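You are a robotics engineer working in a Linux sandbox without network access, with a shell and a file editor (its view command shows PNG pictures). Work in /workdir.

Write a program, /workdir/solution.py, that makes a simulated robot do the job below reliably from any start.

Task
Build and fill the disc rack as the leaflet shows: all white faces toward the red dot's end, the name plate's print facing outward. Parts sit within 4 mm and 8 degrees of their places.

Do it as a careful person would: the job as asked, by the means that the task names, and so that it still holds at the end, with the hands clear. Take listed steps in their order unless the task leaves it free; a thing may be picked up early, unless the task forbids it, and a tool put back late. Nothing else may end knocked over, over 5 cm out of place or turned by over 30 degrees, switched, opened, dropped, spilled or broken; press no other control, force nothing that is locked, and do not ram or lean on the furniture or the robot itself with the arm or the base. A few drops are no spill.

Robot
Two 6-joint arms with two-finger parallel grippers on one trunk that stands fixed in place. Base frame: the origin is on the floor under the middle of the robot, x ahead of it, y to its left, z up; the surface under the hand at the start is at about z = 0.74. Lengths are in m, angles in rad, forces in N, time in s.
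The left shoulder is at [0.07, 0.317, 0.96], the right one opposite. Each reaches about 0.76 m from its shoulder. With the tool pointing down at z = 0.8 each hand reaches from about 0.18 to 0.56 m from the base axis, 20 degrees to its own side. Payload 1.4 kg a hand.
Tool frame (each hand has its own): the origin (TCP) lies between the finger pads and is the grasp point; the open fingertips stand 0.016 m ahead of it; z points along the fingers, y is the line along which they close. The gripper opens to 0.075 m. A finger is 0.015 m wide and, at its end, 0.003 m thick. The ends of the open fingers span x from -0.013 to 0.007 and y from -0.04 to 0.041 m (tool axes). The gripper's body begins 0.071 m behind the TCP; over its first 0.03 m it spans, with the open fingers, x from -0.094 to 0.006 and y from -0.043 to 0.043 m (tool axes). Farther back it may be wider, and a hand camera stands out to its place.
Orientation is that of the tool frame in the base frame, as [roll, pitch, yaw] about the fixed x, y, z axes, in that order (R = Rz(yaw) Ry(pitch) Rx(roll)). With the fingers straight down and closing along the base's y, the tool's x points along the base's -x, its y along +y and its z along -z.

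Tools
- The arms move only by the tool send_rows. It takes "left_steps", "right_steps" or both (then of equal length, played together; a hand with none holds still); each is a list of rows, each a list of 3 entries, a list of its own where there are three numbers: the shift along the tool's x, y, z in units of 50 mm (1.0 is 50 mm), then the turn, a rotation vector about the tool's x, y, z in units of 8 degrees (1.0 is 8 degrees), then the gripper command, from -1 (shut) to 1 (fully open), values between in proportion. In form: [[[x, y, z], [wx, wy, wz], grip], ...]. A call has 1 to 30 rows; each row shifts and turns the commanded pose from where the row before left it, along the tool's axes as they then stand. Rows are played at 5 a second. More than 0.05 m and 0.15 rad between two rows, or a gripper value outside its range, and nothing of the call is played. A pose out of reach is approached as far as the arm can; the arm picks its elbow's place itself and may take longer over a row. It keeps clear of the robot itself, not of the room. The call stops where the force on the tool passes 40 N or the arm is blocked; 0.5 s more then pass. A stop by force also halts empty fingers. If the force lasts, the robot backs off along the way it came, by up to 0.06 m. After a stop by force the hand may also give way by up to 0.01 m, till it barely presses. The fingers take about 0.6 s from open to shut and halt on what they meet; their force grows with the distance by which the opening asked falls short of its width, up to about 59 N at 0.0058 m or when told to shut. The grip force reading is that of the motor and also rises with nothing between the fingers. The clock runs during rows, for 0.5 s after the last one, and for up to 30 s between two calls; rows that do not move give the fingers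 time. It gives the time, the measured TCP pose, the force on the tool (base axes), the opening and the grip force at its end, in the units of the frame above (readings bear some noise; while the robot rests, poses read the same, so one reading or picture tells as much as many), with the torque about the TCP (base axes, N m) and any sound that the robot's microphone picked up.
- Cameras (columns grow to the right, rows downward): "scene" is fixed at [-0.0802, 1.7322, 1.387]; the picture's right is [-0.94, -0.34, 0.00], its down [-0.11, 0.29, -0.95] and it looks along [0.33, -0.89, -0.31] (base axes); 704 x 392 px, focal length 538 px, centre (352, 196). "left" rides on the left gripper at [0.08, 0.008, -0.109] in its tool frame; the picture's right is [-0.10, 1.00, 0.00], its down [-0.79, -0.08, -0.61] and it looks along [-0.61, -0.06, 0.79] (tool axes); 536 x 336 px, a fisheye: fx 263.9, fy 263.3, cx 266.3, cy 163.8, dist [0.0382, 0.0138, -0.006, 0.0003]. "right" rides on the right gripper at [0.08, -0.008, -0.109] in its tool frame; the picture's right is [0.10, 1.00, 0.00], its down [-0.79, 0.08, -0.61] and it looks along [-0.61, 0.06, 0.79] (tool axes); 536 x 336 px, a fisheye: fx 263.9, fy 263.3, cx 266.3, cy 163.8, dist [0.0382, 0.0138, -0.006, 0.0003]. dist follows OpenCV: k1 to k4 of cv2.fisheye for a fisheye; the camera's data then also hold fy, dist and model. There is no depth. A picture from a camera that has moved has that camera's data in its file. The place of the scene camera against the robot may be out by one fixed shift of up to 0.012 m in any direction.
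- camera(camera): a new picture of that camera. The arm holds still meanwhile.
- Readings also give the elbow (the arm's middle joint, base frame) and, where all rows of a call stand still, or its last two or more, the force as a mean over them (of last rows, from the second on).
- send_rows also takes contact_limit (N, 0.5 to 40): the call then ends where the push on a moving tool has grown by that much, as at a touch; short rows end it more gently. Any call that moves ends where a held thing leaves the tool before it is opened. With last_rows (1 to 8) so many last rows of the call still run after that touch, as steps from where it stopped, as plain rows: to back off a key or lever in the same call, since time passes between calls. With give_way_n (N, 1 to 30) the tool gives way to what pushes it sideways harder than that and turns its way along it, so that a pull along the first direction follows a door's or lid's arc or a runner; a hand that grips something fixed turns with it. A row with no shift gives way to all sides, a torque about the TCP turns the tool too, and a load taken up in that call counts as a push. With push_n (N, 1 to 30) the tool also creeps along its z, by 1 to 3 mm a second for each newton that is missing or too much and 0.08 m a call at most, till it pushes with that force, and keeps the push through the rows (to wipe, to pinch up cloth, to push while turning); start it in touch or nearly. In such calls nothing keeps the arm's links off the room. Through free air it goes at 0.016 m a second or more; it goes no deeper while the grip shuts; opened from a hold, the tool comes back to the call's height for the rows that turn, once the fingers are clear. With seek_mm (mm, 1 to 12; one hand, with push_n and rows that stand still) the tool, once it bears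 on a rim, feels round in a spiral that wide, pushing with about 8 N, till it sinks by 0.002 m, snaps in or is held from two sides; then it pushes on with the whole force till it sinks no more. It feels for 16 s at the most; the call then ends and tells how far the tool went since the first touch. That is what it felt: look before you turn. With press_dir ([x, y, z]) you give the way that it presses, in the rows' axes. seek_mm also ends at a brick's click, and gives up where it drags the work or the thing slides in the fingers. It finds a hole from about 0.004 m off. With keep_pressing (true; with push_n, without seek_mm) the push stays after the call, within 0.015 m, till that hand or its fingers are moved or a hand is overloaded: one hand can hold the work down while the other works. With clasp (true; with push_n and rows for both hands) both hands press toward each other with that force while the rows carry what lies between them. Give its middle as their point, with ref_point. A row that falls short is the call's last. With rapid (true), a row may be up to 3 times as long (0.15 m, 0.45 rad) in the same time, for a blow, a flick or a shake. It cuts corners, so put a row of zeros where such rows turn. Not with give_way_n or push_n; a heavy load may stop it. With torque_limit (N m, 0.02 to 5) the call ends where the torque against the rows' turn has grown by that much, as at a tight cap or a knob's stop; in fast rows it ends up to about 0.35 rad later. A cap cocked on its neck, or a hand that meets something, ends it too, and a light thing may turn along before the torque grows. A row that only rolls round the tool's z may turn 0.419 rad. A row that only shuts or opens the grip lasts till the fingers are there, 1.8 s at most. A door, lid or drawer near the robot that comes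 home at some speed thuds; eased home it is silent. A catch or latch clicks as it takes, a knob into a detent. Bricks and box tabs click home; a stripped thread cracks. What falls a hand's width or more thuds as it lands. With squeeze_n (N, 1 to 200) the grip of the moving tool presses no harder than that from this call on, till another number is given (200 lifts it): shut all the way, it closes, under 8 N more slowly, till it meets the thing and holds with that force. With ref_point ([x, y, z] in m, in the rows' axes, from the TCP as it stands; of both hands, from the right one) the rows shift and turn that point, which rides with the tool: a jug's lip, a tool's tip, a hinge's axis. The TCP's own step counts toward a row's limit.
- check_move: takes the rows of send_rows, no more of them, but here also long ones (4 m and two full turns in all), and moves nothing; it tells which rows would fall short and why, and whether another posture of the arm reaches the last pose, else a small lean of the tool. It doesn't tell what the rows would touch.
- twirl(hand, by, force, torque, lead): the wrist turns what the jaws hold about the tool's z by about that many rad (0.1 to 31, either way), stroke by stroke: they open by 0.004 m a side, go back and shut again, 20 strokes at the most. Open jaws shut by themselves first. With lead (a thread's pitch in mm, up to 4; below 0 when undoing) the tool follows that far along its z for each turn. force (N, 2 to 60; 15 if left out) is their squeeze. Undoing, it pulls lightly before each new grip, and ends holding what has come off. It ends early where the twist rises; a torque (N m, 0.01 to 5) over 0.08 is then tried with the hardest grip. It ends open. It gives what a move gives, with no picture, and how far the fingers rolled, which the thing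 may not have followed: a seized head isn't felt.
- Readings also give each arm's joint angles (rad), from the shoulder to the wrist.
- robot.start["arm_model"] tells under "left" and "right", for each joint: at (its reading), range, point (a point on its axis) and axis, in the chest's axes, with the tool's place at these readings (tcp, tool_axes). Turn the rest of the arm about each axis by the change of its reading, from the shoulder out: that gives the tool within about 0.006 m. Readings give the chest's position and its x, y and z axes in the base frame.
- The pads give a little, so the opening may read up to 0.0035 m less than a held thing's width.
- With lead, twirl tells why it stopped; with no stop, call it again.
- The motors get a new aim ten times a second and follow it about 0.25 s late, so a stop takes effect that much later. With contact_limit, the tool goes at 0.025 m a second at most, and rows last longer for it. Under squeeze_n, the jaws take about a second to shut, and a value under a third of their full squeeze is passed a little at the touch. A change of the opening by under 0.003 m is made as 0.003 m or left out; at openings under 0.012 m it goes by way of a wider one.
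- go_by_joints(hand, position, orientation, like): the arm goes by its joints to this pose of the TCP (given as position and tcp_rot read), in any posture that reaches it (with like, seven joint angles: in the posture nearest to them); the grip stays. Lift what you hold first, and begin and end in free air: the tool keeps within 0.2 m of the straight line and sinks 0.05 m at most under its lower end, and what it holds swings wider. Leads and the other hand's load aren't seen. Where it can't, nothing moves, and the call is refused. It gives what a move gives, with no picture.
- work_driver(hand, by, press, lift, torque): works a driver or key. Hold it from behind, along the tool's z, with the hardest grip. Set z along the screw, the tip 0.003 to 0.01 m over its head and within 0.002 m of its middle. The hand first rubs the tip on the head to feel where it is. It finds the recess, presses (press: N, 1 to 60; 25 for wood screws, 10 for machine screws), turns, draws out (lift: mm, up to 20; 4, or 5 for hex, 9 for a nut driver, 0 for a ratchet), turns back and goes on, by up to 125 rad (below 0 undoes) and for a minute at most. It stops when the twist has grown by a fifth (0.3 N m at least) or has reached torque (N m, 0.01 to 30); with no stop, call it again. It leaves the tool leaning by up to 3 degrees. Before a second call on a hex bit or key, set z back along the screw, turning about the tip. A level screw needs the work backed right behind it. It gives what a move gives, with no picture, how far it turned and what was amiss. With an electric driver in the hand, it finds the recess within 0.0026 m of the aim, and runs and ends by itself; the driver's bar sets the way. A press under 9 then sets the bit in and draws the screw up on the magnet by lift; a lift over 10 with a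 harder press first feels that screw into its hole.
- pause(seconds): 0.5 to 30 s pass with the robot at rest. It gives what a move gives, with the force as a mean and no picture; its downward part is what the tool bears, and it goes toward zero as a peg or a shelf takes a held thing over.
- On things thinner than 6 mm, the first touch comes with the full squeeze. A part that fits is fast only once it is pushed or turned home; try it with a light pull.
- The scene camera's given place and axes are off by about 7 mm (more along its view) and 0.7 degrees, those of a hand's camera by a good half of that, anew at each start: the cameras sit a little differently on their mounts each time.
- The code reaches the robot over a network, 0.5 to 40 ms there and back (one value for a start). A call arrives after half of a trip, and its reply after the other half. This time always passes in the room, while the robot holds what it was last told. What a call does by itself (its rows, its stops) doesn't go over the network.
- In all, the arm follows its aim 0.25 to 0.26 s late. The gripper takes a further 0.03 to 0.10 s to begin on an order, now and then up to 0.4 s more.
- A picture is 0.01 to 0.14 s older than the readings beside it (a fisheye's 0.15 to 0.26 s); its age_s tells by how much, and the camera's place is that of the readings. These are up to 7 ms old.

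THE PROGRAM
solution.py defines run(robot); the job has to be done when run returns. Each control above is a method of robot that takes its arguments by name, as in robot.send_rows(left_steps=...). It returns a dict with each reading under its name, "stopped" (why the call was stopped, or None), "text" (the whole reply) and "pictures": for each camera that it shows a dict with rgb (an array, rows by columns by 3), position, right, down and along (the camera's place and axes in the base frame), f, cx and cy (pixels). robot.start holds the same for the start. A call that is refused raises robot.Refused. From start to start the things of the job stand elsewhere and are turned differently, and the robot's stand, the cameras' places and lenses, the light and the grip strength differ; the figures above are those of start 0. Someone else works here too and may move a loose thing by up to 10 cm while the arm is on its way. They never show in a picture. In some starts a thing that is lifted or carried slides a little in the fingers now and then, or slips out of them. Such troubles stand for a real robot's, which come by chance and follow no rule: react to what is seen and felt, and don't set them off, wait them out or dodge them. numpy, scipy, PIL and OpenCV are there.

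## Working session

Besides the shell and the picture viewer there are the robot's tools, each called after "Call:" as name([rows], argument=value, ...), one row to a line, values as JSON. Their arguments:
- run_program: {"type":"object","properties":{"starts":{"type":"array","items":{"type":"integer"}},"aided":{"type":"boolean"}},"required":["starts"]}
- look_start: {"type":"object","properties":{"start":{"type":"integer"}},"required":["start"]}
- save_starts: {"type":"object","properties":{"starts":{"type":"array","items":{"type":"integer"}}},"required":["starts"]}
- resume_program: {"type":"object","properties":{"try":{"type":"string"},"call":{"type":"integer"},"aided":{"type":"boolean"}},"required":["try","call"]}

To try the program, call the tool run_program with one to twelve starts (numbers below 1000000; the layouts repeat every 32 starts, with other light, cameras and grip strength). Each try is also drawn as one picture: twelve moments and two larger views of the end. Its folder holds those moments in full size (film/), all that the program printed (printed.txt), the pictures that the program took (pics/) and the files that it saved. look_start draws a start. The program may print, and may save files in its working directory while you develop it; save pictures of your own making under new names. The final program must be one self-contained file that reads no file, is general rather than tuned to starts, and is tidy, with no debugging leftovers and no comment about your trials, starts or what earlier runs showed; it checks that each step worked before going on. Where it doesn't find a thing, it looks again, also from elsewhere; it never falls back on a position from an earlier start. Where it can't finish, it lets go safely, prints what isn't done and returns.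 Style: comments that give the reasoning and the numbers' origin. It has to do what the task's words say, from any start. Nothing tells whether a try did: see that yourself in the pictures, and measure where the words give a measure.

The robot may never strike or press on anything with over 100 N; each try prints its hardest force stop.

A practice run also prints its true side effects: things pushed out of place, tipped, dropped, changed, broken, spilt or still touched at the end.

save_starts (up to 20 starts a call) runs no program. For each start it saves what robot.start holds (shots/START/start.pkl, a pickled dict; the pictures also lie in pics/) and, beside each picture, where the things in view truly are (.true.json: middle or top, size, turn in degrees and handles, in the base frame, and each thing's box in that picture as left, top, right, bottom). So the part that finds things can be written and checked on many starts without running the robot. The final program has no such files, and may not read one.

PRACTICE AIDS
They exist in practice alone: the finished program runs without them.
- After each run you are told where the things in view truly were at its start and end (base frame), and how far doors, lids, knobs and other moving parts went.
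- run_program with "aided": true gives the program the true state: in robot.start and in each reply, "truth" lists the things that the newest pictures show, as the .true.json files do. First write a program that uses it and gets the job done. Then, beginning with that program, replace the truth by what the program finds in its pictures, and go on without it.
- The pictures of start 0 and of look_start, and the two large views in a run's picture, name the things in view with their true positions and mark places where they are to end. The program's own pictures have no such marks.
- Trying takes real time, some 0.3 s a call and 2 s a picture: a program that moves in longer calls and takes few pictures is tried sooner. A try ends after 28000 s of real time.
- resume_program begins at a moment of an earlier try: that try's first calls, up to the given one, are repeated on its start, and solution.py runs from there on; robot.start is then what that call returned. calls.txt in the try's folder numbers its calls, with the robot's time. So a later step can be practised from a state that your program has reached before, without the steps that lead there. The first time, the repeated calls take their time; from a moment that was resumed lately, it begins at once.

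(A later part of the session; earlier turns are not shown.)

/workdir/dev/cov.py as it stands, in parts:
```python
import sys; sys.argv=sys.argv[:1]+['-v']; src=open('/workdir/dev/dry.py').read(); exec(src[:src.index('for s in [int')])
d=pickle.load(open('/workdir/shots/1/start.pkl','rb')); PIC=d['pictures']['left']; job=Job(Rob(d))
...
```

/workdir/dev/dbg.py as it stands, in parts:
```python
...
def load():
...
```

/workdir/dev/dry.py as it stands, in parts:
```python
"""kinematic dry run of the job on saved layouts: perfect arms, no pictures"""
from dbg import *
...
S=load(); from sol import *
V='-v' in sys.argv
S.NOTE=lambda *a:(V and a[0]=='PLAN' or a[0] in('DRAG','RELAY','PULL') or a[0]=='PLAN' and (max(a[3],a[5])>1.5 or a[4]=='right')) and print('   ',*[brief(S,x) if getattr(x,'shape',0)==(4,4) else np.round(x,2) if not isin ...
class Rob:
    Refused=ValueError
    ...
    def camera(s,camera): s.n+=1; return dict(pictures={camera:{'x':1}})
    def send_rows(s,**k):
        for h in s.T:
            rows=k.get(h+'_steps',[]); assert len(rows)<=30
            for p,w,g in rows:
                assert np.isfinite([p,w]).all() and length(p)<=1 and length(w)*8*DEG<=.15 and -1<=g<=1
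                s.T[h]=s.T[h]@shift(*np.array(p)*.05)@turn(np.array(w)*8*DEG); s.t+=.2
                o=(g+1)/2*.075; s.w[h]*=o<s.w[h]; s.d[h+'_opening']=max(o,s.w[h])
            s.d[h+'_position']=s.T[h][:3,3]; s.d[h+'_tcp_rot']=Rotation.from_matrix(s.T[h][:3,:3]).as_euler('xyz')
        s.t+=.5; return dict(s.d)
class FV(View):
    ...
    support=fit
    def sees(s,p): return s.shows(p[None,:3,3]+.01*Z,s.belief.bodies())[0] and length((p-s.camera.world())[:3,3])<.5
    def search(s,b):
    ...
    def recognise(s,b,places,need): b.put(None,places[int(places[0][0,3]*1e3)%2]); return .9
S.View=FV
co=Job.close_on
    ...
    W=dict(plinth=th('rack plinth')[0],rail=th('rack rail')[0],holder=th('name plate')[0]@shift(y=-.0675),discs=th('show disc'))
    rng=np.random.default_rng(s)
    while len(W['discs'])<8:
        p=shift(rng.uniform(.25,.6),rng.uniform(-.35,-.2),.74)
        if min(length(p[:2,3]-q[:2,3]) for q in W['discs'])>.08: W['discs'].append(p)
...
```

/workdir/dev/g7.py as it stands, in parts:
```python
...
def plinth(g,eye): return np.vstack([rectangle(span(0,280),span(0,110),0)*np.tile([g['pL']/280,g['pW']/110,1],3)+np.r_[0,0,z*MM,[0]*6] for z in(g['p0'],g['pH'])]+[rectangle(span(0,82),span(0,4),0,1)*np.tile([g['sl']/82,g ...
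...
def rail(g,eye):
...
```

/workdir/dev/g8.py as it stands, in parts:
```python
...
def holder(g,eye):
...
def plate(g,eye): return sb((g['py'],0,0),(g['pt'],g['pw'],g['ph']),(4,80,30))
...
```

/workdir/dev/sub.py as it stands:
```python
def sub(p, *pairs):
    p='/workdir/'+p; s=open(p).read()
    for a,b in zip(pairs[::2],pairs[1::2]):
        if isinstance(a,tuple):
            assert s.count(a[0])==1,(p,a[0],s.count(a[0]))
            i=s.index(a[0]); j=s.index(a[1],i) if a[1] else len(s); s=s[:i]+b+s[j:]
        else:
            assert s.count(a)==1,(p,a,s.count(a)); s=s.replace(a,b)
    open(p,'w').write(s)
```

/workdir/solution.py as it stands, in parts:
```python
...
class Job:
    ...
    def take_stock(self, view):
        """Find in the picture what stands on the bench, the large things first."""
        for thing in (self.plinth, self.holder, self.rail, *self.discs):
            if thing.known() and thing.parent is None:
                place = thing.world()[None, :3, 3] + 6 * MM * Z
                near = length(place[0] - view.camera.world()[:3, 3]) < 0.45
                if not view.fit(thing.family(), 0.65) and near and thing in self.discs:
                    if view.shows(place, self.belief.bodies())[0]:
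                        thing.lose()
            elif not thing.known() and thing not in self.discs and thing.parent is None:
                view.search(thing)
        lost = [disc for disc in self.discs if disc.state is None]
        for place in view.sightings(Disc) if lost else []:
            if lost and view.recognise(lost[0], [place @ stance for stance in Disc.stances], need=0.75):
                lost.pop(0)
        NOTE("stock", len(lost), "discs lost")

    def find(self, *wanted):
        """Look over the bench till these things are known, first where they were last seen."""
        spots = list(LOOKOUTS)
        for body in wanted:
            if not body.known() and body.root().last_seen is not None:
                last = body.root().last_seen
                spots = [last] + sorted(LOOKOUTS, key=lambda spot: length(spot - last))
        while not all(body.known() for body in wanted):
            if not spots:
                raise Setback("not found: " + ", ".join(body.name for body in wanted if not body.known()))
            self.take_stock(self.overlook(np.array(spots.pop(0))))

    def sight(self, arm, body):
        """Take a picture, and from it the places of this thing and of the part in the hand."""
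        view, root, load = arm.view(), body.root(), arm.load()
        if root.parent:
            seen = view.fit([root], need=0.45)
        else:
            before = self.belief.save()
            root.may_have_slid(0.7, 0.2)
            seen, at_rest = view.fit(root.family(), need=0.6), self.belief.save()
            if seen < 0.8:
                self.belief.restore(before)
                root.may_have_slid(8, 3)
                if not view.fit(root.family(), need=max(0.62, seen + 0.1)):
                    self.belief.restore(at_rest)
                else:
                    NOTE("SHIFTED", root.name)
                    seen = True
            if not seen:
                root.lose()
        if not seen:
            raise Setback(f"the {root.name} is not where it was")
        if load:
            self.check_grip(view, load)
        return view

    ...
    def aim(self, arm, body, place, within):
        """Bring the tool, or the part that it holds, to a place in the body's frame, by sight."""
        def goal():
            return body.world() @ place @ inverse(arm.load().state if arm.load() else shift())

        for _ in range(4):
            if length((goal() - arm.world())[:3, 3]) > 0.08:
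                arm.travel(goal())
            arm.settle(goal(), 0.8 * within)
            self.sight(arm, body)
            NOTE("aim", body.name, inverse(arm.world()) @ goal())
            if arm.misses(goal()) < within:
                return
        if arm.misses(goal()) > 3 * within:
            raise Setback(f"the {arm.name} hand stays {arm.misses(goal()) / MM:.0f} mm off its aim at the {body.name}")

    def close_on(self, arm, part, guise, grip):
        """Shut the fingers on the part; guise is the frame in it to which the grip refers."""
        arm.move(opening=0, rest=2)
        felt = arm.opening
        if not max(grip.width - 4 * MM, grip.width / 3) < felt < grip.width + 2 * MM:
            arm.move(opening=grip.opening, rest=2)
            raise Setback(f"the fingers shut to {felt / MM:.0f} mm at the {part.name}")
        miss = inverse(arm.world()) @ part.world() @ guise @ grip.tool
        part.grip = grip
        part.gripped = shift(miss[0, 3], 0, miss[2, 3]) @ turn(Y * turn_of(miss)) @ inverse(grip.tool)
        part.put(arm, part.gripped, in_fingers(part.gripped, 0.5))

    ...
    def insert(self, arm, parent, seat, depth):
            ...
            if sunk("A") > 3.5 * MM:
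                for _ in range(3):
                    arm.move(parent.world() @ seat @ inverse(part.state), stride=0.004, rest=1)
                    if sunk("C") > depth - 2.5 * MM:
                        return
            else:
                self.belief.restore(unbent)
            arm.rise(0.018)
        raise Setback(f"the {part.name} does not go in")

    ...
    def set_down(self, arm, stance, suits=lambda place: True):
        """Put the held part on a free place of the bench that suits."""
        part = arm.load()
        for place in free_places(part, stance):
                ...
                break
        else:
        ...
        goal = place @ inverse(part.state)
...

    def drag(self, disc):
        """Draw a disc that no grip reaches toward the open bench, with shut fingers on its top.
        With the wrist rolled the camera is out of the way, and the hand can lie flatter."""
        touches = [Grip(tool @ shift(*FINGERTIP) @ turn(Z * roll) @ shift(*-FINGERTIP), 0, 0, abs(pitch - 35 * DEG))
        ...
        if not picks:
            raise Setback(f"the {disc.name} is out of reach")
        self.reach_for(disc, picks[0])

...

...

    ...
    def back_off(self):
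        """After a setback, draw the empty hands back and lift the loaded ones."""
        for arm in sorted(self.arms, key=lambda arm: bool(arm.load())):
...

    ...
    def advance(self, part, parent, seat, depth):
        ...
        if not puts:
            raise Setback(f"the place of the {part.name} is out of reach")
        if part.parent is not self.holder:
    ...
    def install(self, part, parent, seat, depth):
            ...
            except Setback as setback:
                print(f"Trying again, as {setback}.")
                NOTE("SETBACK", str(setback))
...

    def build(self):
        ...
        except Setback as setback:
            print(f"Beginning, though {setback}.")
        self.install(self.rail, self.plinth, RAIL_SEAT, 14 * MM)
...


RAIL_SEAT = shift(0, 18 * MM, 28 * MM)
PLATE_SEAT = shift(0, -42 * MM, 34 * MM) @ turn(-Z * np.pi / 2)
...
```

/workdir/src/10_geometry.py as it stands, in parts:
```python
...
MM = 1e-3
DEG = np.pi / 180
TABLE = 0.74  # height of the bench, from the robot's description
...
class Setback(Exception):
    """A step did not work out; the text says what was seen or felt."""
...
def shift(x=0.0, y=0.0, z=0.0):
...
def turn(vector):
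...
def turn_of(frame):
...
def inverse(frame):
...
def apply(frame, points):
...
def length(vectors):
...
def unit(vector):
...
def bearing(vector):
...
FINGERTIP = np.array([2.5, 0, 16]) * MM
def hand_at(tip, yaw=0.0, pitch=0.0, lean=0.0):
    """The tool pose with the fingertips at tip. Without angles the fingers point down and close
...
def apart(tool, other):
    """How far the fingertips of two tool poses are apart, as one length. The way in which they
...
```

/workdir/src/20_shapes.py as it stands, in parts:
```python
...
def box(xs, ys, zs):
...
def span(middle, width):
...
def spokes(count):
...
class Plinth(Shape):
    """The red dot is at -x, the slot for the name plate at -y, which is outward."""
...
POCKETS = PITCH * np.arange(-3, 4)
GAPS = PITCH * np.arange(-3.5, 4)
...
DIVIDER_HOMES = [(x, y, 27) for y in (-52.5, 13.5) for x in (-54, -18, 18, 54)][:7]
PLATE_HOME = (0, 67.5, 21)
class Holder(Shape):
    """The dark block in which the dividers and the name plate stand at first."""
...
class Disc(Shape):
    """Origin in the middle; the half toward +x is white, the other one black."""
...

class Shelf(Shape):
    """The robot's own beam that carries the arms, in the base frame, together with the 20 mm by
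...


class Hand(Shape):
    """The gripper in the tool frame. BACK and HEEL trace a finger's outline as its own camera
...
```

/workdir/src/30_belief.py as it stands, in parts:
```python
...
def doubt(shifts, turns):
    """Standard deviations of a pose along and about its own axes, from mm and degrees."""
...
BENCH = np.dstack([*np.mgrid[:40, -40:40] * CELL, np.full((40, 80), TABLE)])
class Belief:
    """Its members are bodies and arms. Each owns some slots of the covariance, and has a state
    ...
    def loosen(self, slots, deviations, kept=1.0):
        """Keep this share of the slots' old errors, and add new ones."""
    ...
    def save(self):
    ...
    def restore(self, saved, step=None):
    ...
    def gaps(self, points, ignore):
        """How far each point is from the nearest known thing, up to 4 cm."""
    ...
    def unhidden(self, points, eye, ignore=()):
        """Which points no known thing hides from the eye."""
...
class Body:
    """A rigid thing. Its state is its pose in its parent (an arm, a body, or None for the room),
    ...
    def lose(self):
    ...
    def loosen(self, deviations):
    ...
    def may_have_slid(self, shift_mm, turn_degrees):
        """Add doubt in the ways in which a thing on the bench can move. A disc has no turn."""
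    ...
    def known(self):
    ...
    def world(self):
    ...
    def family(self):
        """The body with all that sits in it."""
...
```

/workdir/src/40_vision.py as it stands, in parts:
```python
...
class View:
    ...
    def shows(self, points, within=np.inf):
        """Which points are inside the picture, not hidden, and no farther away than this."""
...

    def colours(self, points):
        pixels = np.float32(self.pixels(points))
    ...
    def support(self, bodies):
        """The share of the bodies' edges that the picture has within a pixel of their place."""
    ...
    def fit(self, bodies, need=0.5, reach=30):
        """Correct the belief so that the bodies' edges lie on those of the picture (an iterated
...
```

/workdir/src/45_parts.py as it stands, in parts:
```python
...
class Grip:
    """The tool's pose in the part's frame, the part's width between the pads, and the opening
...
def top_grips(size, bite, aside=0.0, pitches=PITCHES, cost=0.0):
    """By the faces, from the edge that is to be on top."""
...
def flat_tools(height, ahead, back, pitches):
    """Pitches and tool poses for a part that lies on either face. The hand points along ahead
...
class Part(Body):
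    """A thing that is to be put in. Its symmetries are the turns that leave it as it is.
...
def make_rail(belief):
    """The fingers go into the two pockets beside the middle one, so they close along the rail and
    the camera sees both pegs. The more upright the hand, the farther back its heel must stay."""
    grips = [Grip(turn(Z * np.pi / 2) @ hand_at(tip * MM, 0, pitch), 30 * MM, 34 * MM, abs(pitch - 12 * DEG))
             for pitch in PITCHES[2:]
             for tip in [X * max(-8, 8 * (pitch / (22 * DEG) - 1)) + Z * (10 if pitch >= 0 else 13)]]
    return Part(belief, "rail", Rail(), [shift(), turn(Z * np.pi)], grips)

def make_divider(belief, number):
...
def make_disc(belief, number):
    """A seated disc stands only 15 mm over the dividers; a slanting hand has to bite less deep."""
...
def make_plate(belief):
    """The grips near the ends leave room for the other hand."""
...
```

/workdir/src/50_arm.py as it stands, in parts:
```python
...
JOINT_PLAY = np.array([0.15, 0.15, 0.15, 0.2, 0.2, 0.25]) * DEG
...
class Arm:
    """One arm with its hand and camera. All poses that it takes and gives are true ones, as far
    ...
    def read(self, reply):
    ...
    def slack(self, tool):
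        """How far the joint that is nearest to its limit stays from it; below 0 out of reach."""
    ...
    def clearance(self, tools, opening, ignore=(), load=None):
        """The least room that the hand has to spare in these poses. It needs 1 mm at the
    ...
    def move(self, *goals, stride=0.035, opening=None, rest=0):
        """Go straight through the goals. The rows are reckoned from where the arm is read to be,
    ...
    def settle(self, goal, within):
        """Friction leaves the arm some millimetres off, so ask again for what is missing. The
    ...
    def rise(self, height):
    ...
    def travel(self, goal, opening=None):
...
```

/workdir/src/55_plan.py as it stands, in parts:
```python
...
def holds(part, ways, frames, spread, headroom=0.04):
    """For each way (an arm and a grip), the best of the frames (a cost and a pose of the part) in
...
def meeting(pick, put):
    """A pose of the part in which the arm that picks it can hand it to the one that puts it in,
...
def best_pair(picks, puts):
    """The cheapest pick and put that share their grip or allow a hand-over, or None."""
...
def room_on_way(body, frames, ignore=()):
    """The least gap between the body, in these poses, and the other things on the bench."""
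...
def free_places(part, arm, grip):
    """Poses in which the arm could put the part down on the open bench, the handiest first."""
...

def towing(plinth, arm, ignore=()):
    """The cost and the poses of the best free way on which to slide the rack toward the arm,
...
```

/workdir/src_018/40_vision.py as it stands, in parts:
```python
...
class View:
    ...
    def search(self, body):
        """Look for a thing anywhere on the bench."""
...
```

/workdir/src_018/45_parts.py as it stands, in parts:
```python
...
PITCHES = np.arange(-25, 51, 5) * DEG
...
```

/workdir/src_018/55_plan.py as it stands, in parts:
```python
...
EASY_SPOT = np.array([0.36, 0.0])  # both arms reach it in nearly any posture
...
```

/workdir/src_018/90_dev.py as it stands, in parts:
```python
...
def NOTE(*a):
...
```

```bash
cd /workdir && cat > src/60_job.py <<'EOF'
# ---------------------------------------------------------------------------------------------
# The job
# ---------------------------------------------------------------------------------------------

# Spots whose pictures together cover all of the bench that the arms reach, the middle first.
LOOKOUTS = np.array([(0.42, 0.3), (0.42, -0.12), (0.24, -0.08), (0.24, 0.22), (0.62, -0.08),
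                     (0.42, 0.55), (0.62, 0.22), (0.4, -0.38), (0.42, 0.06), (0.22, 0.46),
                     (0.22, -0.35), (0.62, -0.35), (0.62, 0.5)])

# The ways into a socket. Each stage has the depth (mm) that proves it, and its stations: height
# over the mouth (mm), shift toward the end wall (mm), share of the tilt.
STRAIGHT_IN = [(3.5, [(2,), (1,), (0,), (-1.5,), (-3,), (-5,), (-7,), (-9.5,)])]
# A slab has half a millimetre of play all round, which is all that the arm achieves in one
# direction. So it dips one corner in, slides it to the end wall, and rights itself against that.
CORNER_FIRST = [(2.6, [(1, -3, 1), (-0.5, -3, 1), (-2, -3, 1), (-4.3, -3, 1)]),
                (3.5, [(-4.3, 0, 1), (-4.3, 3, 1), (-4.3, 5, 1), (-4.5, 5, 0.8), (-5, 5, 0.6),
                       (-6, 5, 0.4), (-7, 4, 0.2), (-8, 2, 0), (-8, 0, 0)])]


def in_fingers(held, slide_mm):
    """The doubt about a part in the fingers. The pads fix it across them; between them it can
    slide, mostly down and out of the hand, and turn."""
    closing, out = np.eye(3)[abs(held[1:3, :3]).argmax(1)]
    return doubt(np.where(closing, 0.2, np.where(out, slide_mm, 0.5)), np.where(closing, 1.5 * slide_mm, 0.4))


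class Job:
    def __init__(self, robot):
        self.belief = belief = Belief()
        self.arms = self.left, self.right = Arm(robot, belief, "left"), Arm(robot, belief, "right")
        Body(belief, "shelf", Shelf()).put(None, shift())
        self.plinth = Body(belief, "plinth", Plinth())
        self.holder = Body(belief, "holder", Holder())
        self.rail, self.plate = make_rail(belief), make_plate(belief)
        self.dividers = [make_divider(belief, k + 1) for k in range(7)]
        self.discs = [make_disc(belief, k + 1) for k in range(8)]
        self.to_do = [self.rail, *self.dividers, *self.discs, self.plate]
        self.things = [self.plinth, self.holder, *self.to_do]
        for part, home in zip(self.dividers + [self.plate], DIVIDER_HOMES + [PLATE_HOME]):
            home = shift(*np.array(home) * MM) @ turn(-Z * np.pi / 2 * (part is self.plate))
            part.sockets.append((self.holder, home))
            part.put(self.holder, home, doubt((0.4, 0.4, 0.1), 1))
        for arm in self.arms:
            arm.view(robot.start["pictures"][arm.name]).fit([arm.hand])

    # -- finding things

    def nearer_arm(self, spot):
        return min(self.arms, key=lambda arm: length(spot - arm.base[:2]))

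    def park(self, arm):
        goal = hand_at(arm.base + (0.24, 0.1 * arm.side, 0), 20 * DEG * arm.side)
        if apart(arm.world(), goal) > 0.03:
            arm.travel(goal)

    def make_room(self, arm):
        self.park(self.right if arm is self.left else self.left)

    def overlook(self, spot, pitches=PITCHES):
        """Take stock from a picture of this spot of the bench, from 0.32 m up. The spot lies 18
        degrees off the fingers' direction, in the part of the picture that the hand leaves free."""
        arm = self.nearer_arm(spot)
        way = spot - arm.base[:2]
        tools = []
        for pitch in pitches:
            tool = hand_at(0 * Z, bearing(way), pitch)
            eye = np.r_[spot - unit(way) * 0.32 * np.tan(pitch + 18 * DEG), TABLE + 0.32]
            tools.append(shift(*eye - (tool @ arm.camera.state)[:3, 3]) @ tool)
        self.make_room(arm)
        arm.travel(max(tools, key=lambda tool: min(arm.slack(tool), 0.03)), None if arm.load() else 0.015)
        arm.move(rest=1)
        view = arm.view()
        if not arm.load():
            view.fit([arm.hand])
        self.take_stock(view)
        return view

    def take_stock(self, view):
        """Check the known things against the picture, and look for the others, large ones first."""
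        for thing in self.things:
            if thing.known() and thing.parent is None:
                thing.may_have_slid(1, 0.3)
                if not view.fit(thing.family(), need=0.55) and view.overlooks(thing):
                    thing.lose()
                    NOTE("GONE", thing.name)
            if thing.state is None and thing not in self.discs:
                sockets = [socket for socket in thing.sockets if socket[0].known()]
                view.recognise(thing, view.sightings(thing.shape), sockets)
        lost = [disc for disc in self.discs if disc.state is None]
        lost = [disc for disc in lost if not (self.rail.known() and view.recognise(disc, [], disc.sockets))]
        for place in view.sightings(Disc) if lost else []:
            if lost and view.recognise(lost[0], [place]):
                lost.pop(0)
        view.chart()
        NOTE("stock", len(lost), "discs lost")

    def find(self, *wanted):
        """Look over the bench till these things are known, first where they were last seen."""
        spots = list(LOOKOUTS)
        for body in wanted:
            if not body.known() and body.root().last_seen is not None:
                last = body.root().last_seen[:2, 3]
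                spots = [last] + sorted(LOOKOUTS, key=lambda spot: length(spot - last))
        while missing := [body.name for body in wanted if not body.known()]:
            if not spots:
                raise Setback("no picture shows the " + ", ".join(missing))
            self.overlook(spots.pop(0))

    def sight(self, arm, body):
        """Take a picture, and from it the place of this thing. If the picture fits badly, the
        thing may have been nudged; if that doesn't explain it, the thing counts as lost."""
        view, root = arm.view(), body.root()
        if root.parent:
            seen = view.fit([root], need=0.45)  # the other hand hides much of it
        else:
            before = self.belief.save()
            root.may_have_slid(0.7, 0.2)
            seen, at_rest = view.fit(root.family(), need=0.6), self.belief.save()
            if seen < 0.8:
                self.belief.restore(before)
                root.may_have_slid(8, 3)
                if view.fit(root.family(), need=max(0.62, seen + 0.1)):
                    NOTE("SHIFTED", root.name)
                    return view
                self.belief.restore(at_rest)
            if not seen:
                root.lose()
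        if not seen:
            raise Setback(f"the {root.name} is not where it was")
        return view

    def check_grip(self, view, part):
        """Find the part in the fingers. It has slid only if that fits clearly better."""
        before = self.belief.save()
        part.put(part.parent, part.gripped, in_fingers(part.gripped, 0.5))
        firm, as_gripped = view.fit([part], need=0.1), self.belief.save()
        self.belief.restore(before)
        part.put(part.parent, part.gripped, in_fingers(part.gripped, 3))
        if firm < 0.72 and view.fit([part], need=max(0.6, firm + 0.18)):
            NOTE("SLID", part.name, inverse(part.gripped) @ part.state)
            part.gripped = part.state
        else:
            self.belief.restore(as_gripped)

    # -- handling

    def aim(self, arm, body, place, within):
        """Bring the tool, or the part that it holds, to a place in the body's frame, by sight."""
        def goal():
            return body.world() @ place @ inverse(arm.load().state if arm.load() else shift())

        for _ in range(4):
            if length((goal() - arm.world())[:3, 3]) > 0.08:
                arm.travel(goal())
            arm.settle(goal(), 0.8 * within)
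            view = self.sight(arm, body)
            if arm.load():
                self.check_grip(view, arm.load())
            NOTE("aim", body.name, inverse(arm.world()) @ goal())
            miss = apart(arm.world(), goal())
            if miss < within:
                return
        if miss > 3 * within:
            raise Setback(f"the {arm.name} hand stays {miss / MM:.0f} mm off its aim at the {body.name}")

    def close_on(self, arm, part, guise, grip):
        """Shut the fingers on the part; guise is the frame in it to which the grip refers.
        The pads give, so the opening may read up to 3.5 mm under the part's width."""
        arm.move(opening=0, rest=2)
        felt = arm.opening
        if not max(grip.width - 4 * MM, grip.width / 3) < felt < grip.width + 2 * MM:
            arm.move(opening=grip.opening, rest=2)
            if felt < grip.width / 3 and part.parent not in self.arms:
                part.lose()
            raise Setback(f"the fingers shut to {felt / MM:.0f} mm at the {part.name}")
        # The pads square the part up; what the hand missed in their plane stays.
        miss = inverse(arm.world()) @ part.world() @ guise @ grip.tool
        part.grip = grip
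        part.gripped = shift(miss[0, 3], 0, miss[2, 3]) @ turn(Y * turn_of(miss)) @ inverse(grip.tool)
        part.put(arm, part.gripped, in_fingers(part.gripped, 0.5))

    def take(self, part, pick):
        """Come down on the part in stages, grip it and lift it. The last 3 mm go in one step,
        since fingertips that touch the bench can't be corrected sideways."""
        arm, grip = pick.arm, pick.grip
        if part.parent is arm:
            return
        guise, up = inverse(part.world()) @ pick.frame, part.world()[2, :3]
        self.make_room(arm)
        arm.travel(shift(z=0.05) @ pick.frame @ grip.tool, grip.opening)
        play = max(1 * MM, (grip.opening - grip.width) / 4)
        for height, within in ((50 * MM, 15 * MM), (18 * MM, play), (3 * MM, 1.5 * MM)):
            self.aim(arm, part, shift(*up * height) @ guise @ grip.tool, within)
        arm.move(part.world() @ guise @ grip.tool)
        self.close_on(arm, part, guise, grip)
        arm.rise(0.04)

    def hand_over(self, part, pick, put):
        """One hand holds the part out, and the other takes it by its faces."""
        giver, taker, tool = pick.arm, put.arm, put.grip.tool
        self.make_room(giver)
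        giver.travel(meeting(pick, put) @ pick.grip.tool)
        giver.move()
        self.check_grip(giver.view(), part)
        NOTE("given", part.state @ pick.grip.tool)
        # The arms' errors add up, so the taker keeps wide of the giver till it has seen the part.
        outside = shift(*0.035 * pick.grip.tool[:3, 2]) @ tool @ shift(z=-0.045)
        taker.travel(part.world() @ outside, put.grip.opening)
        for place, within in ((outside, 15 * MM), (tool @ shift(z=-0.028), 4 * MM), (tool, 1.5 * MM)):
            self.aim(taker, part, place, within)
        self.close_on(taker, part, shift(), put.grip)
        giver.move(opening=pick.grip.opening, rest=1)
        giver.move(shift(*0.04 * taker.world()[:3, 2]) @ giver.world() @ shift(z=-0.04), stride=0.02)

    def insert(self, arm, parent, seat, depth):
        """Lower the held part into its seat, which is this deep. The joints are soft, so a part
        that lands on the rim presses with a few newtons only. It sticks there, the next picture
        shows that it has not sunk, and it is lifted and aimed anew."""
        part = arm.load()
        tool = seat @ inverse(part.state)
        across = abs(tool[:3, 1]).round()
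        along = np.cross(Z, across)
        along *= np.sign(along @ tool[:3, 0])  # toward the camera, which has to see the corner
        corner, tilt, stages = seat[:3, 3], 0.0, STRAIGHT_IN
        if isinstance(part.shape, Slab):
            _, width, height = part.shape.size
            corner = corner + along * width / 2 - Z * height / 2
            tilt, stages = 6.5 * MM / width, CORNER_FIRST

        def station(height_mm, wallward_mm=0.0, tilted=0.0):
            return (shift(*corner + Z * depth + (Z * height_mm + along * wallward_mm) * MM + lead)
                    @ turn(np.cross(Z, along) * tilt * tilted) @ shift(*-corner) @ seat)

        def lower(places, stride=0.035):
            """Gives where the corner has got to, from its place at the mouth."""
            arm.move(*(parent.world() @ place @ inverse(part.state) for place in places), stride=stride, rest=1)
            self.belief.loosen(arm.slots[6:12], 2.4 * JOINT_PLAY)  # a touch bends the arm
            view = arm.view()
            seen = view.fit(parent.root().family())
            view.fit([part], need=0.1)
            got = apply(inverse(parent.world()) @ part.world() @ inverse(seat), corner) - corner - Z * depth
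            NOTE("ABCD"[min(len(places) // 3, 3) * (len(places) != 8) - 1 if len(places) != 8 else 0].replace("C", "B").replace("D", "C" if stride < .01 else "R"), part.name, np.array([got @ across, -got @ along, got[2]]) / MM, turn_of(inverse(seat) @ inverse(parent.world()) @ part.world()) / DEG, arm.force, seen)
            return got

        lead = np.zeros(3)
        above = shift(z=0.033) @ station(*stages[0][1][0])
        self.make_room(arm)
        arm.travel(parent.world() @ above @ inverse(part.state))
        self.aim(arm, parent, above, 6 * MM)
        for attempt in range(10):
            self.aim(arm, parent, shift(z=2 * MM) @ station(*stages[0][1][0]), 1.3 * MM)
            unbent = self.belief.save()
            for proof_mm, rows in stages:
                got = lower([station(*row) for row in rows])
                if -got[2] < proof_mm * MM and rows is stages[0][1] and abs(got @ across) < 0.5 * MM:
                    got = lower([station(*rows[-1])])  # well aimed, so the arm may only be lagging
                if -got[2] < proof_mm * MM:
                    break
            else:
                # A part that is 10 mm in falls home when let go; pulled out, it could lift the rail.
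                for enough in (depth - 2.5 * MM, depth - 2.5 * MM, min(depth - 2.5 * MM, 10 * MM)):
                    got = lower([seat], stride=0.004)
                    if -got[2] > enough:
                        return
            self.belief.restore(unbent)
            arm.rise(0.016 - got[2])
            # Aim a little against the last miss. Stray more each time, in case the sight is off.
            stray = 0.1 * MM * attempt * (np.cos(2.4 * attempt) * across + np.sin(2.4 * attempt) * along)
            lead = stray - 0.3 * np.clip(got @ across, -1.5 * MM, 1.5 * MM) * across
        raise Setback(f"the {part.name} does not go in")

    def let_go(self, arm, parent, place, deviations):
        """Open no wider than the neighbours in the rack allow, and draw the hand up."""
        part = arm.load()
        part.put(parent, place, deviations)
        arm.move(opening=min(arm.opening + 6.5 * MM, part.grip.opening), rest=1)
        arm.rise(0.035)

    def set_down(self, arm, suits=lambda place: True):
        """Put the held part on a free place of the bench that suits."""
        part = arm.load()
        place = next(filter(suits, free_places(part, arm, part.grip)), None)
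        if place is None:
            for spot in LOOKOUTS[:4]:
                self.overlook(spot)
            raise Setback(f"no free place is known for the {part.name}")
        goal = place @ inverse(part.state)
        self.make_room(arm)
        arm.travel(shift(z=0.04) @ goal)
        arm.settle(shift(z=0.015) @ goal, 3 * MM)
        arm.move(shift(z=-1 * MM) @ goal, stride=0.005)
        self.let_go(arm, None, part.world(), doubt(2, 1))

    def drag(self, disc):
        """Draw a disc that no grip reaches toward the open bench, with shut fingers on its top.
        With the wrist rolled the camera is out of the way, and the hand can lie flatter."""
        touches = [Grip(tool @ shift(*FINGERTIP) @ turn(Z * roll) @ shift(*-FINGERTIP), 0, 0, abs(pitch - 35 * DEG))
                   for pitch, tool in flat_tools(6 * MM, Z, 2 * MM, np.arange(20, 66, 5) * DEG)
                   for roll in (0, -np.pi / 2, np.pi / 2)]
        frames = [(0, disc.world() @ symmetry) for symmetry in disc.symmetries]
        picks = holds(disc, product(self.arms, touches), frames, spread=True)
        if not picks:
            raise Setback(f"the {disc.name} is out of reach")
        arm, tool, into = picks[0].arm, picks[0].frame @ picks[0].grip.tool, inverse(disc.world())
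        self.make_room(arm)
        arm.travel(shift(z=0.05) @ tool, opening=0)
        for height, within in ((40 * MM, 15 * MM), (8 * MM, 4 * MM)):
            self.aim(arm, disc, into @ shift(z=height) @ tool, within)

        def merit(stroke):
            way = [shift(*stroke * share) @ disc.world() for share in (0.3, 0.6, 1)]
            return 2 * min(room_on_way(disc, way), 0.02) - length(way[-1][:2, 3] - EASY_SPOT)

        # Aimed 9 mm too low, the stretched arm presses with about 5 N.
        stroke, pressed = max(0.05 * spokes(16), key=merit), shift(z=-9 * MM) @ disc.world() @ into @ tool
        arm.move(pressed, shift(*stroke) @ pressed, stride=0.006)
        NOTE("dragged", stroke, arm.force, (inverse(shift(*stroke) @ pressed) @ arm.world()))
        arm.rise(0.04)
        disc.lose()

    def tow(self, arm):
        """With the seated rail still in hand, slide the rack nearer if it stands far out."""
        here = self.plinth.world()
        _, way = towing(self.plinth, arm)
        if way:
            NOTE("PULL", (inverse(here) @ way[-1])[:2, 3], _)
            tools = [frame @ inverse(here) @ arm.world() for frame in way]
            arm.move(*tools, stride=0.007)
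            arm.move(tools[-1], rest=1)
            self.plinth.state = way[-1]
            self.plinth.may_have_slid(4, 2)

    def back_off(self):
        """After a setback, draw the empty hands back and lift the loaded ones."""
        for arm in sorted(self.arms, key=lambda arm: bool(arm.load())):
            if arm.clearance([arm.world()], arm.opening, load=arm.load())[0] < 0.02:
                if arm.load():
                    arm.rise(0.04)
                else:
                    arm.move(arm.world() @ shift(z=-0.04), stride=0.015)

    # -- the leaflet's steps

    def picks(self, part, place=None):
        """The ways to take the part from where it is, or from this place."""
        if place is None and part.parent in self.arms:
            return [SimpleNamespace(arm=part.parent, grip=part.grip, cost=0)]
        place = part.world() if place is None else place
        leans = (0, -6, 6, -12, 12) if part is self.plate and place[2, 2] > 0.9 else (0,)  # its slot is wide
        frames = [(abs(lean) / 12, place @ symmetry @ turn(Y * lean * DEG))
                  for symmetry in part.symmetries for lean in leans]
        return holds(part, product(self.arms, part.grips), frames, spread=True)

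    def relay(self, part, suits):
        """Bring the part to another place on the bench."""
        picks = self.picks(part)
        if picks:
            NOTE("RELAY", part.name, picks[0].arm.name)
            self.take(part, picks[0])
            self.set_down(picks[0].arm, suits)
        elif part in self.discs:
            NOTE("DRAG", part.name, part.world()[:2, 3])
            self.drag(part)
        else:
            raise Setback(f"the {part.name} is out of reach")

    def clear_way(self):
        """Move a disc that keeps the rack from being towed 4 cm nearer. True when there is none."""
        self.find(self.plinth, self.holder)
        arm = self.nearer_arm(self.holder.world()[:2, 3])
        cost, way = towing(self.plinth, arm, [self.rail, *self.discs])
        others = [thing for thing in self.things if thing not in self.discs]

        def out_of_way(place):
            return min(self.plinth.shape.gaps((inverse(frame) @ place)[None, :3, 3])[0] for frame in way) > 0.039

        if cost < towing(self.plinth, arm, [self.rail])[0] - 0.04 or any(arm.load() for arm in self.arms):
            for disc in self.discs:
                if disc.known() and (disc.parent or not out_of_way(disc.world())):
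                    self.relay(disc, out_of_way)
                    return False
        return True

    def read_plate(self):
        """Look at the name plate aslant, to see on which side the print is."""
        self.find(self.plate)
        view = self.overlook(self.plate.world()[:2, 3], PITCHES[PITCHES > 12 * DEG])
        NOTE("INK", *(view.ink(self.plate) if self.plate.known() else ()))
        if self.plate.known() and not view.confirms(self.plate):
            self.plate.state = self.plate.state @ turn(Z * np.pi)
        return self.plate.known()

    def advance(self, part, parent, seat, depth):
        """Put the part in, or bring it to a place from which that can be done. True once it is in."""
        self.find(parent, part)
        if part.parent is parent:
            return True
        ways = product(self.arms, [grip for grip in part.grips if abs(grip.tool[0, 1]) > 0.9])
        frames = [(0, parent.world() @ seat @ symmetry) for symmetry in part.symmetries]
        puts = holds(part, ways, frames, spread=False, headroom=depth + 0.03)
        if not puts:
            raise Setback(f"the place of the {part.name} is out of reach")
        if part.parent is None:  # rather move it first than put it in with an awkward hand
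            puts = [put for put in puts if put.cost < puts[0].cost + 0.7]
        pair = best_pair(self.picks(part), puts)
        if not pair:
            self.relay(part, lambda place: best_pair([p for p in self.picks(part, place) if p.cost < 1], puts))
            return False
        pick, put = pair
        NOTE("PLAN", part.name, pick.arm.name, pick.cost, put.arm.name, put.cost, part.grips.index(pick.grip), part.grips.index(put.grip))
        arm, guise = put.arm, inverse(parent.world()) @ put.frame
        self.take(part, pick)
        if arm is not pick.arm:
            self.hand_over(part, pick, put)
        self.insert(arm, parent, guise, depth)
        if part is self.rail:
            self.tow(arm)
        self.let_go(arm, parent, seat, doubt(0.4, 0.2 if part is self.rail else 0.7))
        arm.move()
        view = self.sight(arm, parent)
        NOTE("SEATED", part.name, view.support([part]))
        if view.support([part]) < 0.4:
            part.lose()
            raise Setback(f"the {part.name} does not show in its place")
        return True

    def persist(self, step, *arguments):
        """Repeat a step till it is done. It begins each time from what is known by then."""
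        setback = None
        for _ in range(12):
            try:
                if setback:
                    print(f"Trying again, as {setback}.")
                    self.back_off()
                if step(*arguments):
                    return
                setback = None
            except Setback as new:
                NOTE("SETBACK", str(new))
                setback = new
                for arm in self.arms:
                    arm.failures.append(arm.world())
        raise setback or Setback("moving the parts about leads nowhere")

    def install(self, part, parent, seat, depth):
        part.sockets.append((parent, seat))
        self.persist(self.advance, part, parent, seat, depth)
        self.to_do.remove(part)
        for arm in self.arms:
            arm.failures.clear()

    def build(self):
        try:
            self.find(*self.things)
        except Setback as setback:
            print(f"Beginning, though {setback}.")  # each step looks again for what it needs
        self.persist(self.clear_way)
        self.install(self.rail, self.plinth, RAIL_SEAT, depth=14 * MM)
        for divider, x in zip(self.dividers, POCKETS):
            self.install(divider, self.rail, shift(x * MM, 0, 27 * MM), depth=18 * MM)
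        for x in GAPS:
            # Near discs first, as they are in the way to the far ones. The half turn brings the
            # white face (+x) round to the red dot (-x).
            disc = min((disc for disc in self.discs if disc in self.to_do),
                       key=lambda disc: length(disc.world()[:2, 3]) if disc.known() else np.inf)
            self.install(disc, self.rail, shift(x * MM, 0, 41 * MM) @ turn(Z * np.pi), depth=29 * MM)
        self.persist(self.read_plate)
        self.install(self.plate, self.plinth, PLATE_SEAT, depth=9 * MM)

    def clear_hands(self):
        """Put down what is still held, and bring both hands up and away."""
        self.back_off()
        for arm in self.arms:
            if arm.load():
                self.set_down(arm)
        for arm in self.arms:
            self.park(arm)
        return True


def run(robot):
    job = Job(robot)
    for work in (job.build, lambda: job.persist(job.clear_hands)):
        try:
            work()
        except Setback as setback:
            print(f"Giving up, as {setback}.")
    if job.to_do:
        print("Not put in: " + ", ".join(part.name for part in job.to_do) + ".")
EOF
cd dev && python - <<'EOF'
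from sub import sub
sub('src/40_vision.py','    def colours(','''    def overlooks(self, body):
        """Whether the body is so plainly in view that a failed fit means it is gone."""
        points = apply(body.world(), body.shape.points[::10])
        eye = self.camera.world()[:3, 3]
        shown = self.frames(points) & (length(points - eye) < 0.45)
        return (shown & self.belief.unhidden(points, eye, body.family())).mean() > 0.8

    def colours(''')
sub('dev/dry.py',
("    def sees(s,p)","S.View=FV"),
'''    def sees(s,p): return s.shows(p[None,:3,3]+.01*Z,.5)[0]
    def sightings(s,shape):
        if shape is not Disc: return [p for n,p in W.items() if n==type(shape).__name__.lower() and s.sees(p)]
        return [p for p in W['discs'] if s.sees(p) and s.belief.gaps(p[None,:3,3]+.005*Z,[])[0]>0]
    def recognise(s,b,places,sockets=()):
        if places: b.put(None,places[0]@(Disc.stances[int(places[0][0,3]*1e3)%2] if 'disc' in b.name else shift())); return .9
    def chart(s): s.belief.bare|=s.shows(BENCH,.55)
    def ink(s,p): return 1,1
    def confirms(s,p): return True
''',
"        s.t+=.5; return dict(s.d)","        s.t+=.5; return dict(s.d,stopped=None)",
"    rng=np.random.default_rng(s)\n","    rng=np.random.default_rng(s)\n    if s in KD: W['discs']=[shift(*p,.74) for p in KD[s]]\n",
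"V='-v' in sys.argv\n","V='-v' in sys.argv\nKD=pickle.load(open('/workdir/dev/discs.pkl','rb'))\n")
EOF
cat > kd.py <<'EOF'
"""collect believed disc places (all eight) from runs, for the dry run"""
from dbg import *
import re
S=load(); from sol import *
f='/workdir/dev/discs.pkl'; KD=pickle.load(open(f,'rb')) if os.path.exists(f) else {}
for run in sorted(glob.glob(f'/workdir/runs/{sys.argv[1]}_*')):
    m=re.search(r' p(\d+) (PLAN|RELAY)',open(run+'/log.txt').read())
    if not m: continue
    job=pickle.load(open(f'{run}/ov/{int(m[1])+1:03d}.pkl','rb'))[0].belief.job
    P=[d.world()[:2,3] for d in job.discs if d.known() and d.world()[0,3]<.8]
    if len(P)==8: KD[int(run.split('start')[1])%32]=P
pickle.dump(KD,open(f,'wb')); print(sorted(KD))
EOF
python kd.py 018; (python dry.py 18 0 1 2 3 4 5 6 7 8 9 > /tmp/a 2>&1 & python dry.py 10 11 12 13 14 15 16 17 19 20 21 > /tmp/b 2>&1; wait); cat /tmp/a /tmp/b | cut -c1-170 | uniq | head -90
```

```text
[0, 4, 6, 7, 11, 12, 13, 17, 19, 20]
    RELAY disc no. 1 left
    RELAY disc no. 2 right
    RELAY disc no. 5 right
    RELAY rail left
    PULL [-0.12  0.22] 0.57
    route left divider no. 1 clear -0.011 slack 1.03 [0.596 0.191 0.831] [ 0.322 -0.037  0.872]
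    PLAN name plate right 1.38 left 1.72 93 33
18 770s 204 pictures, cpu 22 
    RELAY rail left
0 607s 182 pictures, cpu 14 
    PLAN rail left 1.52 left 0.35 3 3
1 618s 185 pictures, cpu 14 
2 634s 185 pictures, cpu 14 
    PULL [ 0.   -0.04] 0.53
3 643s 188 pictures, cpu 15 
    PULL [ 0.  -0.1] 0.54
    DRAG disc no. 7 [0.69 0.01]
4 643s 187 pictures, cpu 14 
5 629s 188 pictures, cpu 14 
    RELAY rail left
    RELAY disc no. 2 left
6 659s 187 pictures, cpu 18 
    PLAN name plate left 2.15 left 0.42 21 21
7 613s 181 pictures, cpu 14 
    PULL [-0.02 -0.04] 0.53
    DRAG disc no. 8 [ 0.75 -0.27]
8 631s 185 pictures, cpu 15 
Trying again, as the rail is out of reach.
Giving up, as the rail is out of reach.
Not put in: rail, divider no. 1, divider no. 2, divider no. 3, divider no. 4, divider no. 5, divider no. 6, divider no. 7, disc no. 1, disc no. 2, disc no. 3, disc no. 4,
9 18s 3 pictures, cpu 3 
    RELAY rail left
    RELAY disc no. 8 left
    route left disc no. 8 clear -0.003 slack 0.74 [ 0.236 -0.172  0.797] [ 0.314 -0.032  0.797]
10 676s 192 pictures, cpu 17 
    PULL [ 0.   -0.04] 0.53
    RELAY disc no. 7 left
    DRAG disc no. 8 [0.68 0.24]
    route left  clear -0.004 slack 0.24 [0.637 0.213 0.798] [0.544 0.247 0.984]
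    RELAY disc no. 8 left
11 683s 193 pictures, cpu 18 
    PLAN disc no. 7 right 2.11 left 0.14 10 1
12 621s 182 pictures, cpu 14 
    RELAY disc no. 1 right
    RELAY disc no. 2 left
    RELAY disc no. 8 right
    RELAY rail left
    PULL [ 0.06 -0.18] 0.56
13 707s 196 pictures, cpu 20 
    RELAY rail left
14 623s 184 pictures, cpu 15 
15 639s 186 pictures, cpu 14 
    RELAY rail left
16 641s 191 pictures, cpu 15 
    RELAY rail left
    DRAG disc no. 6 [ 0.21 -0.06]
    RELAY disc no. 8 left
17 679s 195 pictures, cpu 19 
    PULL [0.  0.1] 0.54
    PLAN disc no. 8 left 0.15 right 0.33 12 1
19 597s 180 pictures, cpu 14 
    PULL [ 0.  -0.1] 0.54
    DRAG disc no. 8 [ 0.73 -0.09]
20 652s 187 pictures, cpu 14 
21 634s 185 pictures, cpu 14 
```

```bash
cd /workdir/dev && python - <<'EOF'
from sub import sub
sub('src/20_shapes.py',
('class Shelf(Shape):','class Hand('),
'''class FullRack(Shape):
    """The room that the rail with its discs will take up, in the plinth's frame."""
    solids = [box(span(0, 170), span(18, 44), (0, 91)), box(span(0, 236), span(18, 40), (0, 52))]


class Shelf(Shape):
    """The robot's own beam and the arms' feet on it, in the base frame, with the 12 mm by which
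    the robot keeps its hands off them (as check_move tells). Those 12 mm hide nothing."""
    solids = [box((-82, 172), (-462, 462), (813, 907))] + [
        box((0, 180), span(y, 130), (880, 925)) for y in (-300, 300)]
    grown = -12


'''))
sub('src/45_parts.py',
'''The more upright the hand, the farther back its heel must stay."""''',
'''The more upright the hand, the farther back its heel must stay.
    Where only one end is in reach, its end stop serves to fetch the rail."""''',
'''    return Part(belief, "rail"''','''    for stop in top_grips(np.array([8.6, 30, 2 * 47.6]) * MM, 16 * MM, cost=2):
        grips.append(Grip(shift(79 * MM) @ stop.tool, stop.width, stop.opening, stop.cost))
    return Part(belief, "rail"''')
sub('src/55_plan.py',('def towing(',''),
'''def swept(plinth, way, place):
    """Whether the plinth, on this way, closes in on a disc at this place to under 14 mm."""
    gaps = plinth.shape.gaps(np.array([(inverse(frame) @ place)[:3, 3] for frame in [plinth.world(), *way]]))
    return gaps.min() < min(gaps[0] - 2 * MM, Disc.size[1] / 2 + 14 * MM)


def towing(plinth, arm, movable=()):
    """The poses of the best way on which to slide the rack toward the arm, first lengthwise and
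    then crosswise. Up to 0.5 m from its foot the hand can stay nearly upright, where it is the
    most exact; under x = 0.4 its camera meets the shelf. Starting at all has to gain 2 cm of
    these, and so has each movable disc that must be cleared away."""
    here = plinth.world()
    sockets = np.vstack([PLATE_SEAT[:3, 3], apply(RAIL_SEAT, GAPS[:, None] * X * MM)])
    enough = min(room_on_way(plinth, [here], movable), 0.012) - 3 * MM

    def cost(step):
        ends = apply(here @ shift(*step), sockets)[:, :2]
        return (max(length(ends - arm.base[:2]).max(), 0.5) - min(ends[:, 0].min(), 0.4)
                + 0.15 * abs(step).sum() + 0.02 * step.any())

    def possible(way):
        tools = [frame @ inverse(here) @ arm.world() for frame in way]
        return room_on_way(plinth, way, movable) > enough and (not arm.load() or (
            min(map(arm.slack, tools)) > 0 and arm.clearance(tools, arm.opening, [plinth]).min() > -2.5 * MM))

    least, best = cost(np.zeros(2)), []
    for step in sorted(np.array(list(product(range(-8, 9), range(-12, 13)))) * 0.02, key=cost):
        if cost(step) >= least:
            break
        way = [here @ shift(*leg) for start, end in ((0 * step, step * (1, 0)), (step * (1, 0), step))
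               for leg in np.linspace(start, end, 1 + round(length(end - start) / 0.02))[1:]]
        total = cost(step) + 0.02 * sum(swept(plinth, way, thing.world()) for thing in movable
                                        if isinstance(thing.shape, Disc))
        if total < least and possible(way):
            least, best = total, way
    return best


''')
sub('src/60_job.py',
'''        _, way = towing(self.plinth, arm)
''','''        way = towing(self.plinth, arm)
''',
'[:2, 3], _)','[:2, 3])',
'''        self.rail, self.plate = make''','''        self.full_rack = Body(belief, "full rack", FullRack())
        self.rail, self.plate = make''',
('    def relay(','    def read_plate('),
'''    def relay(self, part, suits):
        """Bring the part to a place on the bench that suits. True once it is there."""
        self.find(part)
        picks = self.picks(part)
        if picks:
            NOTE("RELAY", part.name, picks[0].arm.name, picks[0].cost)
            self.take(part, picks[0])
            self.set_down(picks[0].arm, suits)
        elif part in self.discs:
            NOTE("DRAG", part.name, part.world()[:2, 3])
            self.drag(part)
        else:
            raise Setback(f"the {part.name} is out of reach")
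        return bool(picks)

    def clear_site(self):
        """Move the discs that lie where the rack is to be towed, or that it would shut in."""
        def pick_costs():
            return np.array([min([pick.cost for pick in self.picks(disc)], default=9) for disc in discs])

        discs = [disc for disc in self.discs if disc.known()]
        way = towing(self.plinth, self.nearer_arm(self.holder.world()[:2, 3]), [self.rail, *discs])
        self.full_rack.put(None, way[-1] if way else self.plinth.world())
        later = pick_costs()
        self.full_rack.lose()
        for disc, harder in zip(discs, later - pick_costs()):
            if harder > 0.4 or swept(self.plinth, way, disc.world()):
                self.persist(self.relay, disc, lambda place: not swept(self.plinth, way, place))

''',
'''            self.find(*self.things)
''','''            self.find(*self.things)
            self.clear_site()
''',
'''        self.persist(self.clear_way)
''','''            self.persist(self.clear_hands)
''')
EOF
cat > dry2.sh <<'EOF'
(python dry.py 18 0 1 2 3 4 5 6 7 8 9 > /tmp/a 2>&1 & python dry.py 10 11 12 13 14 15 16 17 19 20 21 > /tmp/b 2>&1; wait); cat /tmp/a /tmp/b | cut -c1-130 | uniq | sed 's/ pictures.*//; s/^  */;/' | awk '/^[0-9]/{print $0 s; s=""; next}{s=s $0}'
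EOF
sh dry2.sh
```

```text
18 770s 204;RELAY disc no. 1 left;RELAY disc no. 2 right;RELAY disc no. 5 right;RELAY rail left;PULL [-0.12  0.22] 0.57;route left divider no. 1 clear -0.011 slack 1.03 [0.596 0.191 0.831] [ 0.322 -0.037  0.872];PLAN name plate right 1.38 left 1.72 93 33
0 607s 182;RELAY rail left
1 618s 185;PLAN rail left 1.52 left 0.35 3 3
2 634s 185
3 643s 188;PULL [ 0.   -0.04] 0.53
4 643s 187;PULL [ 0.  -0.1] 0.54;DRAG disc no. 7 [0.69 0.01]
5 629s 188
6 659s 187;RELAY rail left;RELAY disc no. 2 left
7 613s 181;PLAN name plate left 2.15 left 0.42 21 21
8 631s 185;PULL [-0.02 -0.04] 0.53;DRAG disc no. 8 [ 0.75 -0.27]
9 18s 3Trying again, as the rail is out of reach.Giving up, as the rail is out of reach.Not put in: rail, divider no. 1, divider no. 2, divider no. 3, divider no. 4, divider no. 5, divider no. 6, divider no. 7, disc no
10 676s 192;RELAY rail left;RELAY disc no. 8 left;route left disc no. 8 clear -0.003 slack 0.74 [ 0.236 -0.172  0.797] [ 0.314 -0.032  0.797]
11 683s 193;PULL [ 0.   -0.04] 0.53;RELAY disc no. 7 left;DRAG disc no. 8 [0.68 0.24];route left  clear -0.004 slack 0.24 [0.637 0.213 0.798] [0.544 0.247 0.984];RELAY disc no. 8 left
12 621s 182;PLAN disc no. 7 right 2.11 left 0.14 10 1
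13 707s 196;RELAY disc no. 1 right;RELAY disc no. 2 left;RELAY disc no. 8 right;RELAY rail left;PULL [ 0.06 -0.18] 0.56
14 623s 184;RELAY rail left
15 639s 186
16 641s 191;RELAY rail left
17 679s 195;RELAY rail left;DRAG disc no. 6 [ 0.21 -0.06];RELAY disc no. 8 left
19 597s 180;PULL [0.  0.1] 0.54;PLAN disc no. 8 left 0.15 right 0.33 12 1
20 652s 187;PULL [ 0.  -0.1] 0.54;DRAG disc no. 8 [ 0.73 -0.09]
21 634s 185  File "<stdin>", line 17
    '''))
        ^
SyntaxError: unmatched ')'
```

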